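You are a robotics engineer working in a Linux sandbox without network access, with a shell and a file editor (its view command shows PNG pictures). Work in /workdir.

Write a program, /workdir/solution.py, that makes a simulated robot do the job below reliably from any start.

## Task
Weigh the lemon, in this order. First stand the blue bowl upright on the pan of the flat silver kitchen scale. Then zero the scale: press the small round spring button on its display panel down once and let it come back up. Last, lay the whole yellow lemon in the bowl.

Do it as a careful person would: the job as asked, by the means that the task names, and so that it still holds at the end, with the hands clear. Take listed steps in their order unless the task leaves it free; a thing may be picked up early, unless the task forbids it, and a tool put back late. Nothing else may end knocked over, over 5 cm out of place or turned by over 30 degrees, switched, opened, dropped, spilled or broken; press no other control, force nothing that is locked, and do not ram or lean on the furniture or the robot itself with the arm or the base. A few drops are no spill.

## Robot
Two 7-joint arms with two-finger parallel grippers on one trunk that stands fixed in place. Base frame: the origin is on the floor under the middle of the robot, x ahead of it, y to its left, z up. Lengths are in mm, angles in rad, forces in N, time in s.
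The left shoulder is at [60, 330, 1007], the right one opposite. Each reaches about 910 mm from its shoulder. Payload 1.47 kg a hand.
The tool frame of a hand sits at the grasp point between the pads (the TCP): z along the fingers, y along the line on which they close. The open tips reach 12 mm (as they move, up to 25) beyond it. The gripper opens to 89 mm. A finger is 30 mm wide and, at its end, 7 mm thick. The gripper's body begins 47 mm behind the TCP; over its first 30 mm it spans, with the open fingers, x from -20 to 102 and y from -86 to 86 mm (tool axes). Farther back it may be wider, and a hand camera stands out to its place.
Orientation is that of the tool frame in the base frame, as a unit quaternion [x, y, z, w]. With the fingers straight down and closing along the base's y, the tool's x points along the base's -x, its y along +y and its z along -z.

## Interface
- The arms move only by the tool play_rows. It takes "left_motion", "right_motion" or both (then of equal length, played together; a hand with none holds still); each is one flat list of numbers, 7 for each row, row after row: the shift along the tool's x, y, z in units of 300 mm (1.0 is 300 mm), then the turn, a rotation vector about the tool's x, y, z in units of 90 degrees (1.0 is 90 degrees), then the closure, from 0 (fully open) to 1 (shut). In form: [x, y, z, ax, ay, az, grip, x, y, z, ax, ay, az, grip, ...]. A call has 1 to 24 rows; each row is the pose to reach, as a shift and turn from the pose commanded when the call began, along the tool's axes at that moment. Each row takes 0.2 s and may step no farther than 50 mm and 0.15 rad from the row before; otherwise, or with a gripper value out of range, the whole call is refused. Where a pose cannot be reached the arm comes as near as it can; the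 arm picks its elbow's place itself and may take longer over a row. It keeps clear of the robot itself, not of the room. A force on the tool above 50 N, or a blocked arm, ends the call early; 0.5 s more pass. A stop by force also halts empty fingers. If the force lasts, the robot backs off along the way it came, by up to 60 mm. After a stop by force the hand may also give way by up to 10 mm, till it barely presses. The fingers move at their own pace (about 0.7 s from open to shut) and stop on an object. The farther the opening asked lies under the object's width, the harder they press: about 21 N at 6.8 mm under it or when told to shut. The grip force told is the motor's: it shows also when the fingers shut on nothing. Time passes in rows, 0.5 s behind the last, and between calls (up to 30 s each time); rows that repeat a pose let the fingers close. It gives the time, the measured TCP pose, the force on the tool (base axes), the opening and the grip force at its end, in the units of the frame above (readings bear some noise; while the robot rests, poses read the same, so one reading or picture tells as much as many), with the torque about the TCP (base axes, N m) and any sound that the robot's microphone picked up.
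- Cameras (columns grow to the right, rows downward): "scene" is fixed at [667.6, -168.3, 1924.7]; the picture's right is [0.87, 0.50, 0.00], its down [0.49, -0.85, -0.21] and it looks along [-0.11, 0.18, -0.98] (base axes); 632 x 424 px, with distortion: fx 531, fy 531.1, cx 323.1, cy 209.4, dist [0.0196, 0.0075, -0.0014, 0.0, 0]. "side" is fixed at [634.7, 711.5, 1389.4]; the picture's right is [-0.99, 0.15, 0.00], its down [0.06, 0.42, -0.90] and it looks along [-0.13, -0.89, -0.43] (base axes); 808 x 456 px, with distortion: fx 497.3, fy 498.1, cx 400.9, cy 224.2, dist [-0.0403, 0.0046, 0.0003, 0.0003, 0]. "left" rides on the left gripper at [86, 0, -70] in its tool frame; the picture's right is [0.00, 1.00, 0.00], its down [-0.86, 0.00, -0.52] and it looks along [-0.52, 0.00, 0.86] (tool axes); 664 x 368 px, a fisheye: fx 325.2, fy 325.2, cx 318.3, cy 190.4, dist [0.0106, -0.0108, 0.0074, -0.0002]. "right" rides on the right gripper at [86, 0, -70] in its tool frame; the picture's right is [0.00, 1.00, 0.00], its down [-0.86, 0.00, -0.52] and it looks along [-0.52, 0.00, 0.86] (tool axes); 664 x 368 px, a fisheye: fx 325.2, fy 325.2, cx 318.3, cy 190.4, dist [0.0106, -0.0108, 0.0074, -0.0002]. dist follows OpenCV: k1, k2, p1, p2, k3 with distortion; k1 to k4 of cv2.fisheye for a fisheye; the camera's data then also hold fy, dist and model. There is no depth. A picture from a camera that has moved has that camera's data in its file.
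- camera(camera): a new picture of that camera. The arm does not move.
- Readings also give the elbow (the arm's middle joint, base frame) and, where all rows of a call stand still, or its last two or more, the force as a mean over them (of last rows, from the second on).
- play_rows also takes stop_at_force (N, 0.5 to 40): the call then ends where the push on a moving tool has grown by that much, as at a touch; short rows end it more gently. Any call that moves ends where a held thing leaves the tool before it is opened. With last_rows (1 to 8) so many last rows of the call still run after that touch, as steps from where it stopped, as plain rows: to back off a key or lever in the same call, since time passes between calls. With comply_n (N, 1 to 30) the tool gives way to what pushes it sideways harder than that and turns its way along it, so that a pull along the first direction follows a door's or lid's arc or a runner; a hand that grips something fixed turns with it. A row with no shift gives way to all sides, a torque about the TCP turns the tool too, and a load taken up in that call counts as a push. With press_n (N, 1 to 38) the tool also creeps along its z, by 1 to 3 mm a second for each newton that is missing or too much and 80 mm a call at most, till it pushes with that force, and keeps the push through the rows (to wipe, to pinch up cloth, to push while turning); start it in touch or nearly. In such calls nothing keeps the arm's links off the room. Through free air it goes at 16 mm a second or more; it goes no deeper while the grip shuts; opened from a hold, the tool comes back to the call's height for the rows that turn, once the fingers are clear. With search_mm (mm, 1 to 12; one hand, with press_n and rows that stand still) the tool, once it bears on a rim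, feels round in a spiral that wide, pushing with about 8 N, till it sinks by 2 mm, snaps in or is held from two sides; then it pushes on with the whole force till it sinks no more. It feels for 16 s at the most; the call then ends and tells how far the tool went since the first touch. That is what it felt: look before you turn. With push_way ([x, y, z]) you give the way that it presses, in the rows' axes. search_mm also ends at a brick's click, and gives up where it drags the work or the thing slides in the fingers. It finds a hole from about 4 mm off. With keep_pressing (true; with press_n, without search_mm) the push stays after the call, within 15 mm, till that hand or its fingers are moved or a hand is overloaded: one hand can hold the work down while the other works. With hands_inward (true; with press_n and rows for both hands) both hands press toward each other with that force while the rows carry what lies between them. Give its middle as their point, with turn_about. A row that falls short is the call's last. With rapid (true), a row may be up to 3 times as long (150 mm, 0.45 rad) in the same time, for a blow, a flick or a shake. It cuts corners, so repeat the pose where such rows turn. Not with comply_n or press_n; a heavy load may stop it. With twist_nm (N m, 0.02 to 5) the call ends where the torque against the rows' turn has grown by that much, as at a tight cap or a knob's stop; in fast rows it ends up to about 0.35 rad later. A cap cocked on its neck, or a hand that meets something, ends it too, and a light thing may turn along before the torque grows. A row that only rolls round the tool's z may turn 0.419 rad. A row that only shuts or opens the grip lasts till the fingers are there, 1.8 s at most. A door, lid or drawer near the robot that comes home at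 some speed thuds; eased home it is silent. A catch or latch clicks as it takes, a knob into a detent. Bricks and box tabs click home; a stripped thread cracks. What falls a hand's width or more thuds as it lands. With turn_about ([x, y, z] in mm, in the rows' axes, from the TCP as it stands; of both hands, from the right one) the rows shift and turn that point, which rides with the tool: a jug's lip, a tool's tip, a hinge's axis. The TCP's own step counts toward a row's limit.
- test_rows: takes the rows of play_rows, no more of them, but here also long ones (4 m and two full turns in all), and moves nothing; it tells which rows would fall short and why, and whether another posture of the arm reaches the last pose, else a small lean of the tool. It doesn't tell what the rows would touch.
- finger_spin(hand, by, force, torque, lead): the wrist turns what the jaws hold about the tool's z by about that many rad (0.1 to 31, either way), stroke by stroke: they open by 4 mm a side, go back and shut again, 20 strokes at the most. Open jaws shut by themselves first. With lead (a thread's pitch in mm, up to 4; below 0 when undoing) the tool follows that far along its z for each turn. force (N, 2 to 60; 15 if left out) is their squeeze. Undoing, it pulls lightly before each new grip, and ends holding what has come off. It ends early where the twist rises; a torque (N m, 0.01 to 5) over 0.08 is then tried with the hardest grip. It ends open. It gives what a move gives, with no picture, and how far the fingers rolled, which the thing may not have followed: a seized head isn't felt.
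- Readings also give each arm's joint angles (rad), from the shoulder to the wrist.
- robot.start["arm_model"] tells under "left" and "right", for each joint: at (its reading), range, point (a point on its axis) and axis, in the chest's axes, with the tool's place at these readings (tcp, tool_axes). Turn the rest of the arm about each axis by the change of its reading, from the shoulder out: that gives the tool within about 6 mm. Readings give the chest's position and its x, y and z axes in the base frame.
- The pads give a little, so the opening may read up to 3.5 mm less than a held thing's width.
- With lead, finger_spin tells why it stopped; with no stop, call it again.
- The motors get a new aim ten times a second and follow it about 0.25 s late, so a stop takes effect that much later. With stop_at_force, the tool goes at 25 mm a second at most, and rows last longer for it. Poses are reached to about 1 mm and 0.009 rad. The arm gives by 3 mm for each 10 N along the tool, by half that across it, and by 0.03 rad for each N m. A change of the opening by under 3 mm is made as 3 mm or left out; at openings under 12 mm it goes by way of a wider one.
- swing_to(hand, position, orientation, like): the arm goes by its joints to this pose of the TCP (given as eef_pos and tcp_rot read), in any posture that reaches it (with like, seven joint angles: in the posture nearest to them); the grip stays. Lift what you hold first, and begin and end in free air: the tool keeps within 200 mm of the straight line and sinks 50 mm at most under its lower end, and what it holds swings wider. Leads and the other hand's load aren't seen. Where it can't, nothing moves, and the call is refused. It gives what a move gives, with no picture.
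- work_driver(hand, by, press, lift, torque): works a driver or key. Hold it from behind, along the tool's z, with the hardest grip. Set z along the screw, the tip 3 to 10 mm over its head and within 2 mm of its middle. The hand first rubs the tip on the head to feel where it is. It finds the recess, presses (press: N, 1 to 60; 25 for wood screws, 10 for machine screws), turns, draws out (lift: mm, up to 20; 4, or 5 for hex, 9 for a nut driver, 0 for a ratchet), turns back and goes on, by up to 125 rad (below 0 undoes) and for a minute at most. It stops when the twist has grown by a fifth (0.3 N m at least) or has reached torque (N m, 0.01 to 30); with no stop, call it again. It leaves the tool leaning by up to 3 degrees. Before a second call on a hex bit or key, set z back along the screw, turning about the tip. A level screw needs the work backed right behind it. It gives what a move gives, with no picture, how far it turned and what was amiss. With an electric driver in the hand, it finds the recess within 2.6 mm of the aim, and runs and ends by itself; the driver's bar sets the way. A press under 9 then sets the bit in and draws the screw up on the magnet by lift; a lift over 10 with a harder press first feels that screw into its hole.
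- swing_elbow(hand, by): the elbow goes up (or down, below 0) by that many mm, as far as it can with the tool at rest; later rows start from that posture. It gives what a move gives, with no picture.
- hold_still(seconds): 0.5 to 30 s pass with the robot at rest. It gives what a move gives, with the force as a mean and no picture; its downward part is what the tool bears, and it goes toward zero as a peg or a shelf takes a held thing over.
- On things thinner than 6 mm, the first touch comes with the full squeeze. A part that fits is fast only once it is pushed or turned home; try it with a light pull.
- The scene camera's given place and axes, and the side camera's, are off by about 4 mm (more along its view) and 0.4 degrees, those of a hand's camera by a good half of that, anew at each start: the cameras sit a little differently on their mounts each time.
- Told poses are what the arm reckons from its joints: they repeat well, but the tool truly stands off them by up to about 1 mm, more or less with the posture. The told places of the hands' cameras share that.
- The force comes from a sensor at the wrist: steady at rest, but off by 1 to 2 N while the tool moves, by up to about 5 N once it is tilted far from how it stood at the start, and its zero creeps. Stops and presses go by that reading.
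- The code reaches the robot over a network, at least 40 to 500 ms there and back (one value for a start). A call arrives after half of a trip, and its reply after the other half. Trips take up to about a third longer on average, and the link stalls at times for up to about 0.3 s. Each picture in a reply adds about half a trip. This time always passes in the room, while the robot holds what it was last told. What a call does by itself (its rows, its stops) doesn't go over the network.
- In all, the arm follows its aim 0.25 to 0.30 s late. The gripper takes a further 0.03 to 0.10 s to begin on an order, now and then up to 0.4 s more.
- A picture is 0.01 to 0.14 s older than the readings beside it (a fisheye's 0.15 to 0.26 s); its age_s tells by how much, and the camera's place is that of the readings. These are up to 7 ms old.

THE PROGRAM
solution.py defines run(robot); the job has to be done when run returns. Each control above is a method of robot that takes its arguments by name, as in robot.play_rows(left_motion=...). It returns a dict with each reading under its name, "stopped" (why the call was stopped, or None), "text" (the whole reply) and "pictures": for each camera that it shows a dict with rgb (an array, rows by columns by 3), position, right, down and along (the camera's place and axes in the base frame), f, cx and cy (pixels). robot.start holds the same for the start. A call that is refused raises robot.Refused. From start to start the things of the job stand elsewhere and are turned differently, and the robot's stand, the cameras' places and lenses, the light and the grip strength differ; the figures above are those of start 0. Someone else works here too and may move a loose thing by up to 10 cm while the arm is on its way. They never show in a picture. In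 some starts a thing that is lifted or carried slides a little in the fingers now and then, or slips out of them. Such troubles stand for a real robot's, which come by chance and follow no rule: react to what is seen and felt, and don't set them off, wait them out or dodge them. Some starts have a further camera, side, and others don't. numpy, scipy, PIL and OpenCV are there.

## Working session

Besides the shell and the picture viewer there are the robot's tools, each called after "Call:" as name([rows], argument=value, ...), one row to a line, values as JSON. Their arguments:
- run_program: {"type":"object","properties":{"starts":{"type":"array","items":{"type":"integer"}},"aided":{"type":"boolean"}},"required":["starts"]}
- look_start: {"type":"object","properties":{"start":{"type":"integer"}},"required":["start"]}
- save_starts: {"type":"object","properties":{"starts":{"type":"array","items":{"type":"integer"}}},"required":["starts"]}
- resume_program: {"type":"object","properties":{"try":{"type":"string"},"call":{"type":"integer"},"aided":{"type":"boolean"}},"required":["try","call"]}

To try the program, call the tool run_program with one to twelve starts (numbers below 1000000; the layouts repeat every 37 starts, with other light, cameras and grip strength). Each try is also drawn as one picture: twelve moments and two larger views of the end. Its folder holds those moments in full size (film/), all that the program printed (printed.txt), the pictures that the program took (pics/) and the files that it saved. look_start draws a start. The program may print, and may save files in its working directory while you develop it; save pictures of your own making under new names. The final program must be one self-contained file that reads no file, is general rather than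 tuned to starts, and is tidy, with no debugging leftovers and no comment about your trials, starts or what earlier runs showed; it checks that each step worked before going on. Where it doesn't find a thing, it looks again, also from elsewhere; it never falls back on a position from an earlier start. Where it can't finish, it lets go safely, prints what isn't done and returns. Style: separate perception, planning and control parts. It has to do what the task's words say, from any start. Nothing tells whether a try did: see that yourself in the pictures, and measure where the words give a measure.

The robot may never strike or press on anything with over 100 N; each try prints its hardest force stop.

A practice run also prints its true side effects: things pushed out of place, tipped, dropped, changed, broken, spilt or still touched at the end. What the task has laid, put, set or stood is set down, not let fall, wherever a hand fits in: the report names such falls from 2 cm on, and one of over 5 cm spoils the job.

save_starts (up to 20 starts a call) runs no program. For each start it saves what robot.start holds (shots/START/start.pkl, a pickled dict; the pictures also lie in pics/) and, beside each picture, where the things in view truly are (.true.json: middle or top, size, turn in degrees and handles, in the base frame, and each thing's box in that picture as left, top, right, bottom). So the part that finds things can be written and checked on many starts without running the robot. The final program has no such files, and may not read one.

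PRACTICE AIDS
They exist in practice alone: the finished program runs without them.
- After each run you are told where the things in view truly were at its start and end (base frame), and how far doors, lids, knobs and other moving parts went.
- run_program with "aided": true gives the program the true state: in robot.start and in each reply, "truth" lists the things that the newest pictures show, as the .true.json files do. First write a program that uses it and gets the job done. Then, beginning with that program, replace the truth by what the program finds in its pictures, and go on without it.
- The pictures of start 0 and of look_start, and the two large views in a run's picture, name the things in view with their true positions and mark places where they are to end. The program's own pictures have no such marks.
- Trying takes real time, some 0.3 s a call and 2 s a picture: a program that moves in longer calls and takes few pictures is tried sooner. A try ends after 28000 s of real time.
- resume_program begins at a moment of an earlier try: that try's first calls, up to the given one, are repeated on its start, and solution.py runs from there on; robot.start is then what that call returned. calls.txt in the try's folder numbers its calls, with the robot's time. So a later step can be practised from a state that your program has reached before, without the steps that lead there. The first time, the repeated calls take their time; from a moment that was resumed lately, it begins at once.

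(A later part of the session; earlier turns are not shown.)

```bash
cd /workdir && cat dev/p_0head.py dev/p_1perc.py
```

```text
"""Weigh the lemon: stand the bowl on the scale, zero the scale, lay the lemon in the bowl.

Lengths are in mm, angles in rad, forces in N, all in the robot's base frame.
The parts: known shapes, perception, planning, control, and the job that joins them.
"""
import itertools
from dataclasses import dataclass

import cv2
import numpy as np
from scipy import ndimage
from scipy.optimize import least_squares
from scipy.spatial.transform import Rotation

# ======================================================================================
# Known shapes and geometry
# ======================================================================================

UP = np.array([0.0, 0.0, 1.0])
HANDS = ("left", "right")

STANDARD_WORKTOP = 915.0                    # holds unless the pictures show another height

BOWL_RADIUS, BOWL_HEIGHT, BOWL_FLOOR = 74.0, 68.0, 11.0
BOWL_WALL_SLOPE = np.radians(20)            # of the wall at the rim, from the vertical
BOWL_PROFILE = np.array([(33, 0), (45, 14), (56, 26), (64, 38), (70, 52), (75, 68)], float)

LEMON_RADIUS, LEMON_HALF_LENGTH = 30.0, 38.0

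# The scale's own frame: origin in the middle of the pan, x away from the display, y to the left.
SCALE_HEIGHT = 18.0
SCALE_MIDDLE, SCALE_HALF, SCALE_CORNER = np.array([-18.0, 0.0]), np.array([110.0, 85.0]), 20.0
DISPLAY_MIDDLE, DISPLAY_HALF = np.array([-104.0, 0.0]), np.array([12.0, 30.0])
BUTTON_MIDDLE, BUTTON_RADIUS, BUTTON_RISE = np.array([-104.0, -55.0]), 9.0, 2.5


def unit(vector):
    vector = np.asarray(vector, float)
    return vector / np.maximum(np.linalg.norm(vector, axis=-1, keepdims=True), 1e-9)


def heading(angle):
    """The level unit vector(s) at that azimuth."""
    angle = np.asarray(angle, float)
    return np.stack([np.cos(angle), np.sin(angle), np.zeros_like(angle)], -1)


def azimuth(vector):
    return np.arctan2(vector[..., 1], vector[..., 0])


def wrap(angle):
    return (angle + np.pi) % (2 * np.pi) - np.pi


def level_distance(a, b):
    return np.linalg.norm(np.asarray(a)[..., :2] - np.asarray(b)[..., :2], axis=-1)


def at_height(point, z):
    return np.array([point[0], point[1], z], float)


def circle(count):
    return heading(np.linspace(0, 2 * np.pi, count, endpoint=False))


def turn(axis, angle):
    return Rotation.from_rotvec(unit(axis) * angle).as_matrix()


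def tilt_onto(axis):
    """The least turn that takes the vertical onto the axis."""
    return turn(np.cross(UP, axis), np.arccos(np.clip(axis[2], -1, 1)))


@dataclass
class Pose:
    """A place and the axes (as columns) of a frame."""
    position: np.ndarray
    axes: np.ndarray

    def shifted(self, shift):
        return Pose(self.position + shift, self.axes)

    def backed(self, distance):
        """Drawn back along its own z."""
        return self.shifted(-distance * self.axes[:, 2])

    def place(self, points):
        return np.asarray(points) @ self.axes.T + self.position

    def local(self, points):
        return (np.asarray(points) - self.position) @ self.axes

    def turn_to(self, other):
        """The rotation vector, in its own axes, that leads to the other pose."""
        return Rotation.from_matrix(self.axes.T @ other.axes).as_rotvec()

    def toward(self, other, share):
        partial = Rotation.from_rotvec(self.turn_to(other) * share).as_matrix()
        return Pose(self.position + (other.position - self.position) * share, self.axes @ partial)


@dataclass
class Bowl:
    rim: np.ndarray                         # the middle of the rim
    axis: np.ndarray

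    @property
    def foot(self):
        return self.rim - self.axis * BOWL_HEIGHT

    @property
    def tilt(self):
        return np.arccos(np.clip(self.axis[2], -1, 1))

    def surface(self):
        """Points on its outside."""
        rings = [circle(20) * radius + UP * height for radius, height in BOWL_PROFILE]
        return Pose(self.foot, tilt_onto(self.axis)).place(np.vstack(rings + [np.zeros((1, 3))]))


@dataclass
class Lemon:
    centre: np.ndarray
    long_way: float                         # the azimuth of its long axis

    @property
    def foot(self):
        return self.centre - UP * LEMON_RADIUS

    def surface(self):
        """Points on its underside, with room for the tips."""
        rings = [circle(12) * radius + UP * height for radius, height in
                 ((LEMON_HALF_LENGTH, 0), (30, -18), (14, -LEMON_RADIUS))]
        return self.centre + np.vstack(rings)


@dataclass
class Scale:
    pan: np.ndarray                         # the middle of the pan's top
    yaw: float

    @property
    def frame(self):
        return Pose(self.pan, turn(UP, self.yaw))

    def place(self, points, rise=0.0):
        points = np.asarray(points, float)
        return self.frame.place(np.concatenate([points, np.full_like(points[..., :1], rise)], -1))

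    @property
    def button(self):
        return self.place(BUTTON_MIDDLE, BUTTON_RISE)

    def covers(self, points, margin=0.0):
        return np.all(np.abs(self.frame.local(points)[..., :2] - SCALE_MIDDLE) <= SCALE_HALF + margin, -1)


# ======================================================================================
# Perception
# ======================================================================================

class Grid:
    """A level square of cells; rows run along x, columns along y."""

    def __init__(self, middle, half, cell):
        self.cell = cell
        self.size = int(2 * half / cell) + 1
        self.origin = np.asarray(middle[:2], float) - half

    def points(self, z):
        steps = np.arange(self.size) * self.cell
        x, y = np.meshgrid(self.origin[0] + steps, self.origin[1] + steps, indexing="ij")
        return np.stack([x, y, np.full_like(x, z)], -1)

    def point(self, index, z):
        return at_height(self.origin + np.asarray(index) * self.cell, z)

    def read(self, values, points):
        index = np.rint((np.asarray(points)[..., :2] - self.origin) / self.cell).astype(int)
        index = np.clip(index, 0, self.size - 1)
        return values[index[..., 0], index[..., 1]]


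class View:
    """A picture together with the camera that took it."""

    def __init__(self, picture):
        self.rgb = np.asarray(picture["rgb"], np.float32)
        self.position = np.asarray(picture["position"], float)
        self.axes = np.array([picture["right"], picture["down"], picture["along"]], float)
        self.focal = np.array([picture["f"], picture.get("fy", picture["f"])], float)
        self.centre = np.array([picture["cx"], picture["cy"]], float)
        self.fisheye = picture.get("model") == "fisheye"
        self.dist = np.asarray(picture.get("dist", np.zeros(5)), float)

    def project(self, points):
        """Pixels of the points, and whether they lie in the picture."""
        x, y, z = np.moveaxis((np.asarray(points) - self.position) @ self.axes.T, -1, 0)
        if self.fisheye:
            radius = np.hypot(x, y) + 1e-9
            angle = np.arctan2(radius, z)
            gain = angle * np.polyval(np.r_[self.dist[::-1], 1], angle ** 2) / radius
            u, v, seen = x * gain, y * gain, angle < 1.0
        else:
            k1, k2, p1, p2, k3 = self.dist
            x, y = x / np.maximum(z, 1), y / np.maximum(z, 1)
            r2 = np.minimum(x * x + y * y, 2)
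            gain = np.polyval([k3, k2, k1, 1], r2)
            u = x * gain + 2 * p1 * x * y + p2 * (r2 + 2 * x * x)
            v = y * gain + 2 * p2 * x * y + p1 * (r2 + 2 * y * y)
            seen = r2 < 2
        pixels = np.stack([u, v], -1) * self.focal + self.centre
        limit = np.array(self.rgb.shape[1::-1]) - 2
        return pixels, seen & np.all((pixels >= 1) & (pixels <= limit), -1)

    def rays(self, pixels):
        matrix = np.array([[self.focal[0], 0, self.centre[0]], [0, self.focal[1], self.centre[1]], [0, 0, 1]])
        undistort = cv2.fisheye.undistortPoints if self.fisheye else cv2.undistortPoints
        flat = undistort(np.asarray(pixels, float).reshape(-1, 1, 2), matrix, self.dist).reshape(-1, 2)
        return unit(np.c_[flat, np.ones(len(flat))] @ self.axes)

    def along_to(self, ray, z):
        """Where a ray from the camera comes down to that height."""
        return self.position + ray * (z - self.position[2]) / min(ray[2], -1e-3)

    def pixel_size(self, point):
        return np.linalg.norm(point - self.position) / self.focal[0]

    def colours(self, points, blur=0.7):
        """Log colours at the points, so that differences do not depend on the light; and which are seen."""
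        pixels, seen = self.project(points)
        pixels = np.clip(pixels, -9, 9999).astype(np.float32).reshape(len(pixels), -1, 2)
        picture = np.log(cv2.GaussianBlur(self.rgb, (0, 0), blur) + 8)
        found = cv2.remap(picture, pixels, None, cv2.INTER_LINEAR, borderMode=cv2.BORDER_REPLICATE)
        return found.reshape(seen.shape + (3,)), seen

    def from_above(self, grid, z):
        """The level at that height as seen from straight above."""
        size = self.pixel_size(grid.point([grid.size / 2] * 2, z))
        return self.colours(grid.points(z), max(0.7, 0.4 * grid.cell / size))


def brightness(colours):
    return colours.mean(-1)


def greenness(colours):
    return colours[..., 1] - 0.7 * colours[..., 0] - 0.3 * colours[..., 2]


def blueness(colours):
    return colours[..., 2] - colours[..., 0]


def creaminess(colours):
    """High on the bowl's inside, low on its blue outside and in shadow."""
    return 1.5 * colours[..., 0] - 0.5 * colours[..., 2]


def peaks(values, spacing, count):
    tops = np.argwhere(values == ndimage.maximum_filter(values, spacing))
    return tops[np.argsort(-values[tops[:, 0], tops[:, 1]])[:count]]


def falling_edges(view, points, normals, reach, feature, rise_weight=0.0):
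    """Along each normal, the place where the feature falls (or else rises) most steeply, and how sharply."""
    size = view.pixel_size(points.mean(0))
    step = size / 2
    offsets = np.arange(-np.ceil(reach / step) - 3, np.ceil(reach / step) + 4) * step
    colours, seen = view.colours(points[:, None] + offsets[:, None] * normals[:, None], 0.9)
    values = feature(colours)
    fall = values[:, :-6] - values[:, 6:]
    best = np.maximum(fall, -rise_weight * fall).argmax(1)
    sharp = fall[np.arange(len(best)), best]
    inside = (best > 0) & (best < fall.shape[1] - 1) & seen.all(1)
    return points + normals * offsets[3:-3][best][:, None], (np.abs(sharp) if rise_weight else sharp) * inside


# ---- the bowl -------------------------------------------------------------------------

def rim_guesses(view, near, reach, z):
    """Places with an edge all round at the bowl's radius, best of all one that darkens outward."""
    grid = Grid(near, reach + BOWL_RADIUS, 3.0)
    colours, seen = view.from_above(grid, z)
    values = creaminess(colours)
    along_x, along_y = np.gradient(values)
    way = np.arctan2(along_y, along_x)
    weight = ndimage.binary_erosion(seen) * (1 - 0.02 / (np.hypot(along_x, along_y) + 0.02))
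    offsets = Grid((0, 0), BOWL_RADIUS + 10, grid.cell).points(0)
    ring = np.exp(-0.5 * ((np.linalg.norm(offsets, axis=-1) - BOWL_RADIUS) / 2.5) ** 2)
    match = sum(cv2.filter2D(weight * wave(order * way), -1, ring * wave(order * azimuth(-offsets)),
                             borderType=cv2.BORDER_CONSTANT) * order
                for order in (1, 2) for wave in (np.cos, np.sin))
    return [grid.point(index, z) for index in peaks(match, 15, 4)]


def fit_rim(view, guess):
    """Fit the rim to the picture; gives the bowl and the share of its rim that the picture bears out.

    A close picture tells height and tilt as well; in a far one they stay as guessed.
    """
    bowl, ring = guess, circle(90)
    size = view.pixel_size(guess.rim)
    free = size < 1.1
    slack = max(0.8, 0.6 * size)
    for reach in (12, 9, 5, 3) if free else (9, 5):
        outward = ring @ tilt_onto(bowl.axis).T
        edges, sharp = falling_edges(view, bowl.rim + outward * BOWL_RADIUS, outward, max(reach, 2 * size),
                                     creaminess, rise_weight=0.4)
        rays = unit(edges[sharp > 0.05] - view.position)
        if len(rays) < 20:
            return bowl, 0.0

        def moved(change, base=bowl):
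            change = np.r_[change, np.zeros(5 - len(change))]
            return Bowl(base.rim + change[:3], unit(base.axis + np.r_[change[3:], 0] / BOWL_RADIUS))

        def misses(change):
            trial = moved(change)
            depth = (trial.rim - view.position) @ trial.axis / (rays @ trial.axis)
            return np.linalg.norm(view.position + rays * depth[:, None] - trial.rim, axis=1) - BOWL_RADIUS

        def residuals(change):
            return np.r_[misses(change), 0.03 * change[2:]]

        change = least_squares(residuals, np.zeros(5 if free else 2), loss="cauchy", f_scale=slack).x
        support = np.sum(np.abs(misses(change)) < 2 * slack) / len(ring)
        bowl = moved(change)
    return bowl, support


def blue_share(view, bowl):
    """How much of the bowl's outer wall looks blue, of what faces the camera; None if little does."""
    frame = Pose(bowl.foot, tilt_onto(bowl.axis))
    points = frame.place(circle(48) * 69 + UP * 52)
    normals = (circle(48) * 0.92 - UP * 0.38) @ frame.axes.T
    colours, seen = view.colours(points[:, None])
    facing = seen[:, 0] & (np.sum(normals * unit(view.position - points), -1) > 0.12)
    return np.mean(blueness(colours[facing, 0]) > 0.2) if facing.sum() >= 5 else None


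def pale_inside(view, bowl):
    """Whether the rim encloses an even, light surface."""
    disc = np.vstack([circle(24) * radius for radius in (20, 40, 58)])
    colours, seen = view.colours(Pose(bowl.rim, tilt_onto(bowl.axis)).place(disc)[:, None], 1.5)
    inside = colours[seen]
    usual = np.log(np.median(view.rgb) + 8)
    return len(inside) > 30 and np.mean((brightness(inside) > usual - 0.45) & (blueness(inside) < 0.15)) > 0.7


def find_bowl(view, near, reach, rim_heights):
    """The bowl, open side up with its rim near one of these heights; or None."""
    fits = [fit_rim(view, Bowl(guess, UP)) for z in rim_heights for guess in rim_guesses(view, near, reach, z)]
    for bowl, support in sorted(fits, key=lambda fit: -fit[1]):
        blue = blue_share(view, bowl)
        if support > 0.55 and pale_inside(view, bowl) and (blue is None or blue > 0.2):
            return bowl
    return None


# ---- the scale ------------------------------------------------------------------------

def box_outline(middle, half, corner=0.0, spacing=5.0):
    """Points on the straight sides of a rounded box, and their outward normals."""
    points, normals = [], []
    for across in (0, 1):
        span = half[1 - across] - corner
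        for sign in (-1, 1):
            normal = np.eye(2)[across] * sign
            for along in np.linspace(-span, span, int(2 * span / spacing) + 1):
                points.append(middle + normal * half[across] + np.eye(2)[1 - across] * along)
                normals.append(normal)
    return np.array(points), np.array(normals)


def button_guesses(view, near, reach, z):
    """Dark spots of the button's size with lighter ground all round."""
    grid = Grid(near, reach + 150, 2.0)
    colours, seen = view.from_above(grid, z)
    values = cv2.GaussianBlur(brightness(colours), (0, 0), 0.8)

    def around(radius):
        return np.array([np.roll(values, np.rint(way[:2] * radius / grid.cell).astype(int), (0, 1))
                         for way in circle(12)])

    contrast = np.sort(around(BUTTON_RADIUS + 6), 0)[1] - np.sort(around(BUTTON_RADIUS - 3), 0)[-4]
    contrast *= ndimage.binary_erosion(seen, iterations=6)
    return [grid.point(index, z) for index in peaks(contrast, 9, 30) if contrast[tuple(index)] > 0.1]


def display_heading(view, button):
    """The scale's yaw that puts a green display beside this button, and how plainly it shows."""
    yaws = np.radians(np.arange(0, 360, 3))
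    border, normals = box_outline(DISPLAY_MIDDLE - BUTTON_MIDDLE, DISPLAY_HALF, 3, 4)
    offsets = np.stack([border - 3 * normals, border + 4 * normals])
    along, across = heading(yaws)[:, None, None], heading(yaws + np.pi / 2)[:, None, None]
    colours, seen = view.colours(button + offsets[..., :1] * along + offsets[..., 1:] * across,
                                 max(1.0, 1.5 / view.pixel_size(button)))
    step = (greenness(colours[:, 0]) - greenness(colours[:, 1])) * seen.all(1)
    plain = np.clip(step, -0.12, 0.12).mean(1)
    return yaws[plain.argmax()], plain.max()


def fit_scale(view, scale):
    """Fit the scale's outline to the picture; gives it and the share of the outline borne out."""
    outline, normals = box_outline(SCALE_MIDDLE, SCALE_HALF, SCALE_CORNER)
    size = view.pixel_size(scale.pan)
    slack = max(1.0, 0.6 * size)
    button = scale.button
    for reach in (12, 6, 4):
        outward = scale.place(normals) - scale.pan
        edges, sharp = falling_edges(view, scale.place(outline), outward, max(reach, 2 * size), brightness)
        used = sharp > 0.05

        def moved(change, base=scale):
            return Scale(base.pan + np.r_[change[:2], 0], base.yaw + change[2] / 100)

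        def misses(change):
            return np.sum((moved(change).frame.local(edges[used])[:, :2] - outline[used]) * normals[used], 1)

        def residuals(change):
            return np.r_[misses(change), np.repeat((moved(change).button - button)[:2], 8), 0.1 * change]

        change = least_squares(residuals, np.zeros(3), loss="cauchy", f_scale=slack).x
        support = np.sum(np.abs(misses(change)) < 2.5 * slack) / len(outline)
        scale = moved(change)
    return scale, support


def find_scale(view, near, reach, z):
    """The scale with its top at that height, by its button, display and outline; or None."""
    fits = []
    for button in button_guesses(view, near, reach, z + BUTTON_RISE):
        button = view.along_to(unit(button - view.position), z)
        yaw, plain = display_heading(view, button)
        if plain > 0.025:
            scale, support = fit_scale(view, Scale(button - turn(UP, yaw)[:, :2] @ BUTTON_MIDDLE, yaw))
            if support > 0.2:
                fits.append((plain * support, scale))
    return max(fits, key=lambda fit: fit[0])[1] if fits else None


def locate_button(view, scale):
    """The middle of the button's top, from its own outline in a close picture; or None."""
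    middle, ring = scale.button, circle(36)
    for reach in (5, 3):
        edges, sharp = falling_edges(view, middle + ring * BUTTON_RADIUS, ring, reach,
                                     lambda colours: -brightness(colours))
        edges = edges[sharp > 0.1]
        if len(edges) < 20:
            return None
        fit = least_squares(lambda xy: level_distance(edges, xy) - BUTTON_RADIUS, middle[:2], loss="cauchy")
        middle = at_height(fit.x, middle[2])
    return middle if np.median(np.abs(fit.fun)) < 1.2 else None


def display_shows_load(view, scale):
    """True if the display shows several digits, False for a lone zero, None if it can't be read."""
    rows, columns = np.meshgrid(np.arange(-9.5, 10, 0.5), np.arange(-28, 28.1, 0.5), indexing="ij")
    colours, seen = view.colours(scale.place(DISPLAY_MIDDLE + np.stack([rows, columns], -1)))
    if not seen.all() or view.pixel_size(scale.button) > 1.3:
        return None
    values = brightness(colours)
    ink = values < np.percentile(values, 75) - 0.35
    inked = columns[0][ink.sum(0) >= 3]
    if not 0.05 < ink.mean() < 0.5 or abs(inked.min() + inked.max()) > 9:
        return None
    return bool(np.ptp(inked) > 36)


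# ---- the lemon ------------------------------------------------------------------------

def lemon_sightings(view):
    """For each whole, oval, yellow patch: its ray, its half width as an angle, and its long direction."""
    red, green, blue = np.moveaxis(cv2.GaussianBlur(view.rgb, (0, 0), 0.7), -1, 0)
    yellow = (blue < 0.48 * green) & (green > 0.45 * red) & (green < 1.1 * red) & (red > 45)
    yellow = cv2.morphologyEx(yellow.astype(np.uint8), cv2.MORPH_OPEN, np.ones((3, 3), np.uint8))
    limit = np.array(yellow.shape[::-1]) - 1
    sightings = []
    for contour in cv2.findContours(yellow, cv2.RETR_EXTERNAL, cv2.CHAIN_APPROX_NONE)[0]:
        hull = cv2.convexHull(contour)
        area = cv2.contourArea(hull)
        if area < 150 or cv2.contourArea(contour) < 0.85 * area or hull.min() == 0 or (hull == limit).any():
            continue
        rays = view.rays(hull)
        middle = unit(rays.mean(0))
        first = unit(np.cross(middle, view.axes[1]))
        plane = np.array([first, np.cross(middle, first)])
        moments = cv2.moments((1000 * (rays @ plane.T) / (rays @ middle)[:, None]).astype(np.float32))
        spread = np.array([[moments["mu20"], moments["mu11"]], [moments["mu11"], moments["mu02"]]])
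        sizes, ways = np.linalg.eigh(spread / moments["m00"])
        if sizes[1] < 1.45 ** 2 * sizes[0]:
            ray = unit(middle + np.array([moments["m10"], moments["m01"]]) @ plane / moments["m00"] / 1000)
            sightings.append((ray, np.arctan(2 * np.sqrt(sizes[0]) / 1000), ways[:, 1] @ plane))
    return sightings


def find_lemon(view, support_height):
    """The lemon, or None; support_height tells on what level a thing at a given place would rest."""
    found = []
    for ray, half_width, long_way in lemon_sightings(view):
        centre = view.position + ray * LEMON_RADIUS / np.sin(half_width)
        for _ in range(3):
            centre = view.along_to(ray, support_height(centre) + LEMON_RADIUS)
        misfit = abs(np.linalg.norm(centre - view.position) * np.sin(half_width) / LEMON_RADIUS - 1)
        if misfit < 0.2:
            found.append((misfit, Lemon(centre, azimuth(long_way))))
    return min(found, key=lambda pair: pair[0])[1] if found else None


# ---- the worktop ----------------------------------------------------------------------

def measure_worktop(views):
    """The worktop's height, from where the cameras' rays to the lemon meet; None if they don't."""
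    rays = [[(view.position, ray, width) for ray, width, _ in lemon_sightings(view)] for view in views]
    heights = []
    for first, second in itertools.combinations(rays, 2):
        for (start_a, ray_a, width_a), (start_b, ray_b, width_b) in itertools.product(first, second):
            ranges = np.linalg.lstsq(np.c_[ray_a, -ray_b], start_b - start_a, rcond=None)[0]
            meet_a, meet_b = start_a + ray_a * ranges[0], start_b + ray_b * ranges[1]
            sizes = ranges * np.sin([width_a, width_b]) / LEMON_RADIUS
            if abs(ray_a @ ray_b) < 0.9 and np.linalg.norm(meet_a - meet_b) < 25 and np.all(np.abs(sizes - 1) < 0.15):
                heights.append((meet_a[2] + meet_b[2]) / 2 - LEMON_RADIUS)
    return float(np.median(heights)) if heights else None


def disc(radius, cell):
    steps = np.arange(-int(radius / cell), int(radius / cell) + 1) * cell
    return (np.hypot(*np.meshgrid(steps, steps)) <= radius + 0.3 * cell).astype(np.uint8)


class World:
    """What is known of the worktop and the things on it."""

    LOW_THING, TALL_THING = 70.0, 200.0     # heights allowed for things that are seen only from above

    def __init__(self, worktop):
        self.worktop = worktop
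        self.bowl = self.lemon = self.scale = None
        self.grid = Grid((500, 0), 900, 4.0)
        self.cells = self.grid.points(worktop)
        self.clutter = np.zeros(self.cells.shape[:2], np.float32)
        self.off_top = np.zeros(self.cells.shape[:2], bool)

    def grown(self, values, radius):
        return cv2.dilate(values.astype(np.float32), disc(radius, self.grid.cell))

    def in_bowl(self, point):
        return self.bowl is not None and level_distance(point, self.bowl.rim) < BOWL_RADIUS - 15

    def support_height(self, point):
        """The level on which a thing at that place rests."""
        if self.in_bowl(point):
            return self.bowl.foot[2] + BOWL_FLOOR
        if self.scale is not None and self.scale.covers(point):
            return self.scale.pan[2]
        return self.worktop

    def outlines(self):
        """Points that span each of the job's things."""
        spans = []
        if self.bowl is not None:
            spans.append(self.bowl.surface())
        if self.lemon is not None:
            spans.append(self.lemon.centre + np.vstack([circle(12) * LEMON_HALF_LENGTH + UP * z for z in (-30, 20)]))
        if self.scale is not None:
            outline = box_outline(SCALE_MIDDLE, SCALE_HALF)[0]
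            spans.append(np.vstack([self.scale.place(outline), self.scale.place(outline, -SCALE_HEIGHT)]))
        return spans

    def map_from(self, view):
        """From a picture of the whole scene: where the worktop ends, and what else stands on it."""
        colours, seen = view.from_above(self.grid, self.worktop)
        known = np.zeros(seen.shape, np.uint8)
        for span in self.outlines():
            shadow = np.array([view.along_to(ray, self.worktop) for ray in unit(span - view.position)])
            index = np.rint((shadow[:, :2] - self.grid.origin) / self.grid.cell).astype(np.int32)
            cv2.fillConvexPoly(known, cv2.convexHull(index[:, ::-1].copy()), 1)
        around = (self.grown(known, 90) > self.grown(known, 40)) & seen
        known = self.grown(known, 20) > 0
        if not around.any():
            return
        smooth = cv2.GaussianBlur(colours, (0, 0), 1.5)
        differs = smooth - np.median(smooth[around], 0)
        edges = np.linalg.norm(cv2.GaussianBlur(colours, (0, 0), 0.75) - smooth, axis=-1) > 0.035
        dark = brightness(differs) < -0.9
        foreign = (edges | dark | (differs[..., 0] - differs[..., 1] > 0.06)) & seen & ~known
        labels, count = ndimage.label(ndimage.binary_closing(foreign, disc(8, self.grid.cell)) | foreign)
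        floor = 1 + np.bincount(labels.ravel(), minlength=2)[1:].argmax()
        self.off_top = ndimage.binary_fill_holes(labels == floor)
        self.clutter = np.where(seen | known, 0, self.LOW_THING).astype(np.float32)
        for label in range(1, count + 1):
            blob = (labels == label) & ~self.off_top
            cells = np.argwhere(blob & (edges | dark))[:, ::-1].astype(np.int32)
            if len(cells) < 10 or min(cv2.minAreaRect(cells)[1]) * self.grid.cell < 24:
                continue
            if (blob & dark).sum() * self.grid.cell ** 2 > 1500:
                self.clutter[ndimage.binary_fill_holes(blob)] = self.TALL_THING
            elif np.ptp(cells, axis=0).max() * self.grid.cell < 200:
                cv2.fillConvexPoly(self.clutter, cv2.convexHull(cells), self.LOW_THING)

    def heights(self, without=None, open_bowl=False):
        """How high things stand over the worktop, cell by cell."""
        heights = self.clutter.copy()
        if self.scale is not None:
            heights[self.scale.covers(self.cells)] = SCALE_HEIGHT
        if self.lemon is not None and self.lemon is not without:
            top = self.lemon.centre[2] + LEMON_RADIUS + 4 - self.worktop
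            heights[level_distance(self.cells, self.lemon.centre) < LEMON_HALF_LENGTH] = top
        if self.bowl is not None and self.bowl is not without:
            radius = level_distance(self.cells, self.bowl.rim)
            wall = np.maximum(np.interp(radius + 4, *BOWL_PROFILE.T), BOWL_FLOOR) if open_bowl else BOWL_HEIGHT
            top = self.bowl.foot[2] + wall + BOWL_RADIUS * np.sin(self.bowl.tilt) - self.worktop
            heights = np.where(radius < BOWL_RADIUS + 4, top, heights)
        if without is not None:
            reach = BOWL_RADIUS if without is self.bowl else LEMON_HALF_LENGTH
            heights[(level_distance(self.cells, without.foot) < reach + 16) & (heights == self.clutter)] = 0
        return heights
```

```bash
cd /workdir && cat dev/p_2plan.py dev/p_3ctl.py
```

```text
# ======================================================================================
# Planning
# ======================================================================================

FULL_OPENING = 89.0
BOWL_OPENING = 44.0                         # of the fingers as they pass over the bowl's wall
LOOK_BACK = 110.0                           # how far before a grasp the hand stops to look
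CARRY_GAP = 20.0                            # under a carried thing
TIP_HALF = np.array([15.0, 7.0])            # of the shut fingertips, along the tool's x and y
CAMERA_PLACE = np.array([86.0, 0.0, -70.0])
CAMERA_LEAN = np.radians(31)


def tip_reach(opening):
    """How far the fingertips stand beyond the TCP."""
    return 12 + 12 * np.sqrt(max(0.0, 1 - (opening / FULL_OPENING) ** 2))


def hand_points(opening):
    """Points on the outside of fingers, gripper and camera, in the tool frame."""
    tip, half = tip_reach(opening), opening / 2
    finger = [(half, tip), (half + 7, tip), (half + 8, tip - 17), (half + 14, tip - 22),
              (half + 20, tip - 45), (half + 42, -55), (half / 2, -47), (0, -47)]
    points = [(x, side * y, z) for y, z in finger for side in (-1, 1) for x in (-15, 0, 15)]
    points += [(x, y, z) for x in (70, 102) for y in (-20, 20) for z in (-47, -90)]
    return np.vstack([points, circle(8) * 50 - UP * 90, circle(8) * 68 - UP * 130])


def tool_axes(along, closing):
    """The tool's axes for fingers that point one way and close along another."""
    z = unit(along)
    y = unit(closing - z * (closing @ z))
    return np.c_[np.cross(y, z), y, z]


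def downward(yaw, pitch=0.0, roll=0.0):
    """Fingers down with the tool's x at that azimuth, then leant toward its x and its y."""
    return tool_axes(-UP, -heading(yaw + np.pi / 2)) @ turn((0, 1, 0), pitch) @ turn((1, 0, 0), -roll)


class Kinematics:
    """One arm's joints, with the elbow kept upright."""

    FREE_JOINTS = [0, 1, 3, 4, 5, 6]

    def __init__(self, model, chest):
        self.at = np.array(model["at"])
        self.limits = np.array(model["range"]).T
        self.pivots = chest.place(model["point"])
        self.hinges = unit(np.array(model["axis"]) @ chest.axes.T)
        self.tool = Pose(chest.place(model["tcp"]), chest.axes @ np.array(model["tool_axes"]).T)
        self.shoulder = self.pivots[1]
        self.full_reach = np.linalg.norm(np.diff(self.pivots[[1, 3, 5]], axis=0), axis=1).sum()

    def forward(self, joints):
        """For rows of joint angles: the tool's places and axes, and the joints' pivots and hinges."""
        axes, shift = np.tile(np.eye(3), (len(joints), 1, 1)), np.zeros((len(joints), 3))
        pivots, hinges = [], []
        for pivot, hinge, change in zip(self.pivots, self.hinges, (joints - self.at).T):
            pivots.append(axes @ pivot + shift)
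            hinges.append(axes @ hinge)
            axes = axes @ Rotation.from_rotvec(change[:, None] * hinge).as_matrix()
            shift = pivots[-1] - axes @ pivot
        return axes @ self.tool.position + shift, axes @ self.tool.axes, np.stack(pivots, 1), np.stack(hinges, 1)

    def solve(self, poses):
        """Joint angles for each pose, and how strained the arm is there (inf if out of reach)."""
        goal, goal_axes = np.array([pose.position for pose in poses]), np.array([pose.axes for pose in poses])
        joints = np.tile([0, 0.3, 0, 1.4, 0, 1.2, 0], (len(poses), 1))
        joints[:, 0] = azimuth(goal - self.shoulder) * np.sign(self.hinges[0, 2])
        _, axes, _, hinges = self.forward(joints)
        wanted_x = np.einsum("nij,ni->nj", axes, goal_axes[:, :, 0])
        joints[:, 6] = azimuth(wanted_x) * np.sign(np.sum(hinges[:, 6] * axes[:, :, 2], 1))
        for _ in range(22):
            place, axes, pivots, hinges = self.forward(joints)
            error = np.c_[(goal - place) / 200, np.cross(axes, goal_axes, axis=1).sum(2) / 2]
            jacobian = np.concatenate([np.cross(hinges, place[:, None] - pivots) / 200, hinges], 2)[:, self.FREE_JOINTS]
            step = np.linalg.solve(jacobian @ jacobian.transpose(0, 2, 1) + 1e-3 * np.eye(6),
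                                   jacobian @ error[..., None])[..., 0]
            joints[:, self.FREE_JOINTS] += step / np.maximum(1, np.abs(step).max(1, keepdims=True) / 0.35)
            joints[:, 3] = np.maximum(joints[:, 3], 0.5)
        joints[:, 6] = wrap(joints[:, 6])
        spare = self.full_reach - np.linalg.norm(pivots[:, 5] - self.shoulder, axis=1)
        reached = ((np.abs(error).max(1) < 0.004) & (spare > 7) & (joints[:, 5] > 0.15)
                   & np.all((joints > self.limits[0] + 0.2) & (joints < self.limits[1] - 0.2), 1))
        strain = (1.5 * np.clip(1 - spare / 50, 0, 1) ** 2 + 0.04 * joints[:, 6] ** 2
                  + 3 * np.maximum(0, joints[:, 3] - 2.3) + 3 * np.maximum(0, 0.5 - joints[:, 5]))
        return joints, np.where(reached, strain, np.inf)


class Room:
    """Rates how near points come to the things on the worktop."""

    PENALTIES = ((0, 6.0), (4, 1.5), (8, 0.7), (14, 0.3), (24, 0.15))

    def __init__(self, world, **which):
        self.world = world
        heights = world.heights(**which)
        self.levels = []
        for margin, penalty in self.PENALTIES:
            grown = world.grown(heights, margin)
            self.levels.append((world.worktop + np.where(grown > 0, grown + margin / 2, 0), penalty))

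    def crowding(self, poses, points):
        """For each pose, the cost of the points that ride with it; inf where they reach the worktop."""
        placed = np.array([pose.place(points) for pose in poses])
        spare = placed[..., 2].min(1) - self.world.worktop
        cost = np.where(spare > 4, 0.15 * np.maximum(0, 10 - spare), np.inf)
        for level, penalty in self.levels:
            touching = (placed[..., 2] < self.world.grid.read(level, placed)).sum(1)
            cost += penalty * ((touching > 0) + 0.02 * touching)
        return cost


@dataclass
class Transfer:
    """How one hand takes a thing and where it lets go of it."""
    hand: str
    grasp: Pose
    release: Pose
    goal: np.ndarray                        # of the thing's foot
    cost: float


def bowl_grasps(bowl):
    """Pinches of the bowl's wall all round its rim, each with a cost."""
    for outward in circle(18) @ tilt_onto(bowl.axis).T:
        down_wall = -outward * np.sin(BOWL_WALL_SLOPE) - bowl.axis * np.cos(BOWL_WALL_SLOPE)
        place = bowl.rim + outward * BOWL_RADIUS + down_wall * 4
        for side, lean in itertools.product((1, -1), np.radians([0, 14, -14, 28, -28])):
            yield Pose(place, tool_axes(down_wall, outward * side) @ turn((0, 1, 0), lean)), 4 * lean ** 2


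def lemon_grasps(lemon):
    """Grasps from above, best of all upright and across the lemon's long axis."""
    for yaw, pitch, roll in itertools.product(np.radians(np.arange(0, 360, 15)),
                                              np.radians([0, 12, -12, 24, -24, 34, 44]),
                                              np.radians([0, 9, -9, 17, -17])):
        pose = Pose(lemon.centre, downward(lemon.long_way + yaw, pitch, roll)).backed(4)
        yield pose, 2.5 * np.sin(yaw) ** 2 + 1.5 * pitch ** 2 + 6 * roll ** 2


def carried_to(grasp, thing, goal, yaw):
    """The hand's pose once the thing stands upright at the goal, turned by yaw."""
    rotation = turn(UP, yaw) @ (tilt_onto(thing.axis).T if isinstance(thing, Bowl) else np.eye(3))
    return Pose(goal + rotation @ (grasp.position - thing.foot), rotation @ grasp.axes)


class Planner:
    def __init__(self, start, world):
        chest = Pose(np.array(start["chest position"]), np.array(start["chest axes"]).T)
        self.arms = {hand: Kinematics(start["arm_model"][hand], chest) for hand in HANDS}
        self.world = world

    def nearer_hand(self, point):
        return min(HANDS, key=lambda hand: level_distance(self.arms[hand].shoulder, point))

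    def outward(self, hand, point):
        return azimuth(point - self.arms[hand].shoulder)

    def rate(self, hand, poses, room, opening, rise):
        """Joints and costs of working poses, counting the way in along the fingers and the way up."""
        arm, points = self.arms[hand], hand_points(opening)
        joints, strain = arm.solve(poses)
        for others in ([pose.shifted(UP * rise) for pose in poses], [pose.backed(LOOK_BACK) for pose in poses]):
            strain = np.maximum(strain, arm.solve(others)[1])
        return joints, strain + room.crowding(poses, np.vstack([points, points - UP * 25, points - UP * 50]))

    # ---- free moves -------------------------------------------------------------------

    def rest_pose(self, hand, joints):
        """Beside the trunk and out of the cameras' way, with the wrist rolled about as it is."""
        arm = self.arms[hand]
        place = at_height(arm.shoulder + (210, 0.3 * arm.shoulder[1], 0), self.world.worktop + 340)
        poses = [Pose(place, downward(yaw)) for yaw in np.radians(np.arange(0, 360, 20))]
        solved, strain = arm.solve(poses)
        return poses[np.argmin(np.abs(solved[:, 6] - joints[6]) + np.where(np.isinf(strain), 9, 0))]

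    def look_pose(self, hand, point, height):
        """A pose whose camera looks at the point, from as nearly above it as the arm likes; or None."""
        yaw, offsets = self.outward(hand, point), np.arange(-80, 241, 20)
        poses = []
        for offset in offsets:
            axes = downward(yaw, CAMERA_LEAN + np.arctan2(offset, height))
            poses.append(Pose(point + UP * height - heading(yaw) * offset - axes @ CAMERA_PLACE, axes))
        cost = self.arms[hand].solve(poses)[1] + np.abs(offsets) / 60
        return poses[cost.argmin()] if np.isfinite(cost.min()) else None

    def above(self, hand, pose):
        """A pose high over this one, from which the arm can swing freely."""
        high = pose.shifted(UP * max(0.0, self.world.worktop + 235 - pose.position[2]))
        poses = [high.shifted(-heading(self.outward(hand, pose.position)) * back) for back in range(0, 160, 20)]
        strain = self.arms[hand].solve(poses)[1]
        return poses[np.argmin(np.minimum(strain, 9) + 0.1 * np.arange(len(poses)))]

    # ---- taking a thing somewhere -----------------------------------------------------

    def transfer(self, thing, goal, present=None):
        """The best way to take the thing to the goal with one hand, or None.

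        present, a hand and a grasp that is already under way, is kept unless another is clearly better.
        """
        is_bowl = thing is self.world.bowl
        into_bowl = not is_bowl and self.world.in_bowl(goal)
        opening = BOWL_OPENING if is_bowl else FULL_OPENING
        room = Room(self.world, without=thing, open_bowl=True)
        grasps, costs = zip(*(bowl_grasps(thing) if is_bowl else lemon_grasps(thing)))
        options = []
        for hand in HANDS:
            joints, cost = self.rate(hand, grasps, room, opening, CARRY_GAP + 10)
            cost = cost + costs
            if present is not None and present[0] == hand:
                cost -= [0.4 * (np.linalg.norm(grasp.turn_to(present[1])) < 0.1) for grasp in grasps]
            best = [i for i in np.argsort(cost)[:60 if is_bowl else 24] if np.isfinite(cost[i])]
            pairs = [(i, release, extra) for i in best
                     for release, extra in self.releases(hand, grasps[i], thing, goal, into_bowl)]
            if not pairs:
                continue
            rise = CARRY_GAP + (BOWL_HEIGHT - BOWL_FLOOR if into_bowl else 5)
            end_joints, end_cost = self.rate(hand, [pair[1] for pair in pairs], room,
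                                             BOWL_OPENING if is_bowl else 2 * LEMON_RADIUS + 10, rise)
            for (i, release, extra), end, more in zip(pairs, end_joints, end_cost):
                roll = abs(end[6] - joints[i, 6])
                if np.isfinite(more) and roll < 2.4:
                    options.append(Transfer(hand, grasps[i], release, goal, cost[i] + more + extra + 0.15 * roll))
        for option in sorted(options, key=lambda option: option.cost)[:12]:
            if self.carry_path(option.hand, option.grasp, option.release, thing):
                return option
        return None

    def releases(self, hand, grasp, thing, goal, into_bowl):
        """Poses in which to let go, with costs. A lemon may lie in the bowl any way up."""
        yaws = np.radians(np.arange(0, 360, 20))
        if not into_bowl:
            return [(carried_to(grasp, thing, goal, yaw), 0.0) for yaw in yaws]
        outward, held = self.outward(hand, goal), grasp.local(thing.centre)
        leans = [(yaw, 0.0) for yaw in yaws]
        leans += itertools.product(np.radians([0, 30, -30]), np.radians([12, 22, 30, 37]))
        leans += itertools.product(np.radians([150, 210]), np.radians([-12, -22]))
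        found = []
        for yaw, pitch in leans:
            axes = downward(outward + yaw, pitch)
            found.append((Pose(goal + UP * LEMON_RADIUS - axes @ held, axes), 2 * pitch ** 2))
        return found

    def handover_place(self, thing, goal):
        """A free place on the worktop that both arms reach with ease, not far off the thing's way."""
        world = self.world
        taken = (world.heights(without=thing) > 0) | world.off_top
        room = ndimage.distance_transform_edt(~taken) * world.grid.cell
        wanted = (BOWL_RADIUS if thing is world.bowl else LEMON_HALF_LENGTH) + 55
        stretch = np.max([level_distance(world.cells, arm.shoulder) for arm in self.arms.values()], 0)
        detour = level_distance(world.cells, thing.foot) + level_distance(world.cells, goal)
        cost = np.maximum(stretch, 640) + 0.4 * detour + 6 * np.maximum(0, wanted - room)
        return world.grid.point(np.unravel_index(cost.argmin(), cost.shape), world.worktop)

    def next_transfer(self, thing, goal, present=None):
        """Straight to the goal, or first to a place from which the other hand can go on."""
        direct = self.transfer(thing, goal, present)
        if direct is not None and direct.cost < 6:
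            return direct
        place = self.handover_place(thing, goal)
        relay = self.transfer(thing, place, present) if level_distance(place, thing.foot) > 60 else None
        if direct is not None and (relay is None or direct.cost < relay.cost + 3):
            return direct
        return relay

    def carry_path(self, hand, start, release, thing):
        """Poses from over the start to over the release: low, clear of things, away from edges; or None."""
        world, centre = self.world, start.local(thing.foot)
        opening = 15 if thing is world.bowl else 2 * LEMON_RADIUS
        first, last = start.place(centre), release.place(centre)
        share = np.linspace(0, 1, 8 + int(level_distance(first, last) / 14))[:, None]
        axes = np.array([start.toward(release, part).axes for part in share[:, 0]])
        body = np.vstack([start.local(thing.surface()), hand_points(opening)]) - centre
        body = body @ axes.transpose(0, 2, 1)
        ceiling = world.worktop + np.maximum(world.grown(world.heights(without=thing), 18), 5) + CARRY_GAP
        edge = world.grown(world.off_top, 60)
        aside = unit(np.cross(UP, last - first))
        tracks = []
        for early, late in itertools.product(np.arange(-320, 321, 64), repeat=2):
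            bend = 3 * share * (1 - share) * (early * (1 - share) + late * share)
            track = first + (last - first) * share + aside * bend
            lowest = (world.grid.read(ceiling, track[:, None] + body) - body[..., 2]).max(1)
            track[:, 2] = ndimage.maximum_filter1d(lowest, 3)
            toll = 1 + (track[:, 2] - world.worktop) / 15 + 8 * world.grid.read(edge, track)
            tracks.append((np.sum(level_distance(track[1:], track[:-1]) * toll[1:]) + 6 * track[:, 2].max(), track))
        for _, track in sorted(tracks, key=lambda pair: pair[0])[:25]:
            path = [Pose(place - turned @ centre, turned) for place, turned in zip(track, axes)]
            joints, strain = self.arms[hand].solve(path)
            if np.isfinite(strain).all() and np.abs(np.diff(joints, axis=0)).max() < 0.6:
                return path
        return None

    # ---- pressing the button ----------------------------------------------------------

    def press_pose(self, button):
        """The hand, and its pose with the lowest part of the shut fingertips on the button; or None."""
        room, options = Room(self.world), []
        points = hand_points(0)
        points = points[points[:, 2] < 5]
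        for hand in HANDS:
            outward = self.outward(hand, button)
            ways = [(yaw, 0.0, 0.0) for yaw in np.radians(np.arange(0, 360, 15))]
            for lean in np.radians([8, 16, 24]):
                ways += [(0, lean, 0), (2.7, -lean, 0), (-2.7, -lean, 0), (np.pi / 2, 0, lean), (-np.pi / 2, 0, -lean)]
            poses = []
            for yaw, pitch, roll in ways:
                axes = downward(outward + yaw, pitch, roll)
                touch = np.r_[-np.sign([pitch, roll]) * (TIP_HALF - 2), tip_reach(0)]
                poses.append(Pose(button - axes @ touch, axes))
            arm = self.arms[hand]
            cost = np.maximum(arm.solve(poses)[1], arm.solve([pose.backed(70) for pose in poses])[1])
            cost += room.crowding([pose.shifted(UP * 4) for pose in poses], points)
            cost += [3 * abs(pitch + roll) for _, pitch, roll in ways]
            away = unit(at_height(button - self.world.bowl.rim, 0))
            cost += [0.4 * (1 - pose.axes[:, 0] @ away) for pose in poses]
            options.append((cost.min(), hand, poses[cost.argmin()]))
        cost, hand, pose = min(options, key=lambda option: option[0])
        return (hand, pose) if np.isfinite(cost) else None


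# ======================================================================================
# Control
# ======================================================================================

class Hands:
    """Moves the arms and keeps their newest readings."""

    ROW_TURN = 0.11                         # the most that a row turns
    CRUISE_ROWS = 20                        # of one call, leaving rows for starting and stopping gently

    def __init__(self, robot, planner):
        self.robot, self.planner = robot, planner
        self.reading = robot.start
        self.closure = {hand: 0.0 for hand in HANDS}
        self.resting = set()

    def pose(self, hand):
        return Pose(np.array(self.reading[f"{hand}_eef_pos"]),
                    Rotation.from_quat(self.reading[f"{hand}_tcp_rot"]).as_matrix())

    def opening(self, hand):
        return self.reading[f"{hand}_opening"]

    def heard(self, sound):
        return any(line.startswith("heard") and sound in line for line in self.reading["text"].splitlines())

    def upward_force(self, hand):
        """Measured at rest."""
        self.reading = self.robot.hold_still(seconds=0.5)
        return self.reading[f"{hand}_contact_force"][2]

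    def picture(self, camera):
        self.reading = self.robot.hold_still(seconds=0.5)
        return View(self.robot.camera(camera=camera)["pictures"][camera])

    def play(self, hand, poses, **options):
        """One call with a row for each pose; True if it ran to its end."""
        start = self.pose(hand)
        rows = [np.r_[start.local(pose.position) / 300, start.turn_to(pose) / (np.pi / 2), self.closure[hand]]
                for pose in poses]
        self.resting.discard(hand)
        self.reading = self.robot.play_rows(**{f"{hand}_motion": np.ravel(rows).tolist()}, **options)
        return not self.reading["stopped"]

    def follow(self, hand, path, pace=40.0, **options):
        """Go through the poses at so many mm a row, starting and stopping gently; True on arrival."""
        path = [self.pose(hand), *path]
        rows = [max(np.linalg.norm(b.position - a.position) / pace, np.linalg.norm(a.turn_to(b)) / self.ROW_TURN, 1e-6)
                for a, b in zip(path, path[1:])]
        marks = np.r_[0, np.cumsum(rows)]
        stages = np.linspace(0, marks[-1], int(marks[-1] / self.CRUISE_ROWS) + 2)
        for begin, end in zip(stages, stages[1:]):
            count = int(np.ceil(end - begin)) + 2
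            speeds = np.minimum(np.minimum(np.arange(1, count + 1), np.arange(count, 0, -1)), 3)
            places = np.interp(begin + (end - begin) * np.cumsum(speeds) / speeds.sum(), marks, np.arange(len(path)))
            legs = np.minimum(places.astype(int), len(path) - 2)
            if not self.play(hand, [path[i].toward(path[i + 1], at - i) for i, at in zip(legs, places)], **options):
                return False
        return np.linalg.norm(self.pose(hand).position - path[-1].position) < 8

    def set_opening(self, hand, opening):
        """Open or shut the fingers where the hand stands."""
        self.closure[hand] = float(np.clip(1 - opening / FULL_OPENING, 0, 1))
        self.play(hand, [self.pose(hand)] * 3)

    def swing(self, hand, pose):
        """Through free air to the pose: by the joints, or in a straight line if that is refused."""
        joints = self.planner.arms[hand].solve([pose])[0][0]
        self.resting.discard(hand)
        try:
            self.reading = self.robot.swing_to(hand=hand, position=pose.position.tolist(), like=joints.tolist(),
                                               orientation=Rotation.from_matrix(pose.axes).as_quat().tolist())
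        except self.robot.Refused:
            return self.follow(hand, [pose])
        return not self.reading["stopped"]

    def rise(self, hand):
        here = self.pose(hand)
        high = self.planner.above(hand, here)
        return np.linalg.norm(high.position - here.position) < 30 or self.follow(hand, [high])

    def rest(self, *hands):
        for hand in hands:
            if hand not in self.resting:
                self.rise(hand)
                if self.swing(hand, self.planner.rest_pose(hand, self.reading[f"{hand}_joint angles"])):
                    self.resting.add(hand)

    def travel(self, hand, pose):
        """Bring an empty hand to a pose over the things, with the other arm out of the way."""
        self.rest(*(other for other in HANDS if other != hand))
        here = self.pose(hand)
        if level_distance(here.position, pose.position) > 60 or np.linalg.norm(here.turn_to(pose)) > 0.5:
            if not (self.rise(hand) and self.swing(hand, self.planner.above(hand, pose))):
                return False
        return self.follow(hand, [pose])

    def lower_until_borne(self, hand, lowest):
        """Lower what the hand holds until something bears it; False if nothing does down to that height."""
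        hanging = self.upward_force(hand)
        for _ in range(6):
            here = self.pose(hand)
            ended = self.follow(hand, [Pose(at_height(here.position, lowest), here.axes)], 2.0, stop_at_force=2.5)
            self.play(hand, [self.pose(hand).shifted(-1.5 * UP)] * 2)
            if self.upward_force(hand) - hanging > 1.5:
                return True
            if ended:
                break
        return False

    def press_once(self, hand, limit):
        """Push down in short steps that never ease off, to the end of a button's travel, then lift off.

        Gives whether a click was heard, or None if nothing was touched.
        """
        free, top = self.upward_force(hand), self.pose(hand)
        force, clicked, trace = 0.0, False, []
        while force < limit and top.position[2] - self.pose(hand).position[2] < 20:
            was_clicked = clicked
            self.play(hand, [self.pose(hand).shifted(-1.5 * UP)] * 3)
            clicked = clicked or self.heard("click")
            force = self.reading[f"{hand}_contact_force"][2] - free
            trace.append((self.pose(hand).position[2], force))
            solid = len(trace) > 2 and trace[-3][0] - trace[-1][0] < 0.5 and force - trace[-3][1] > 5
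            if clicked and force > 4 and (was_clicked or solid):
                break
            if solid and limit < 20:
                break
        self.follow(hand, [top.shifted(10 * UP)], 8.0)
        return clicked if force > 1.5 else None
```

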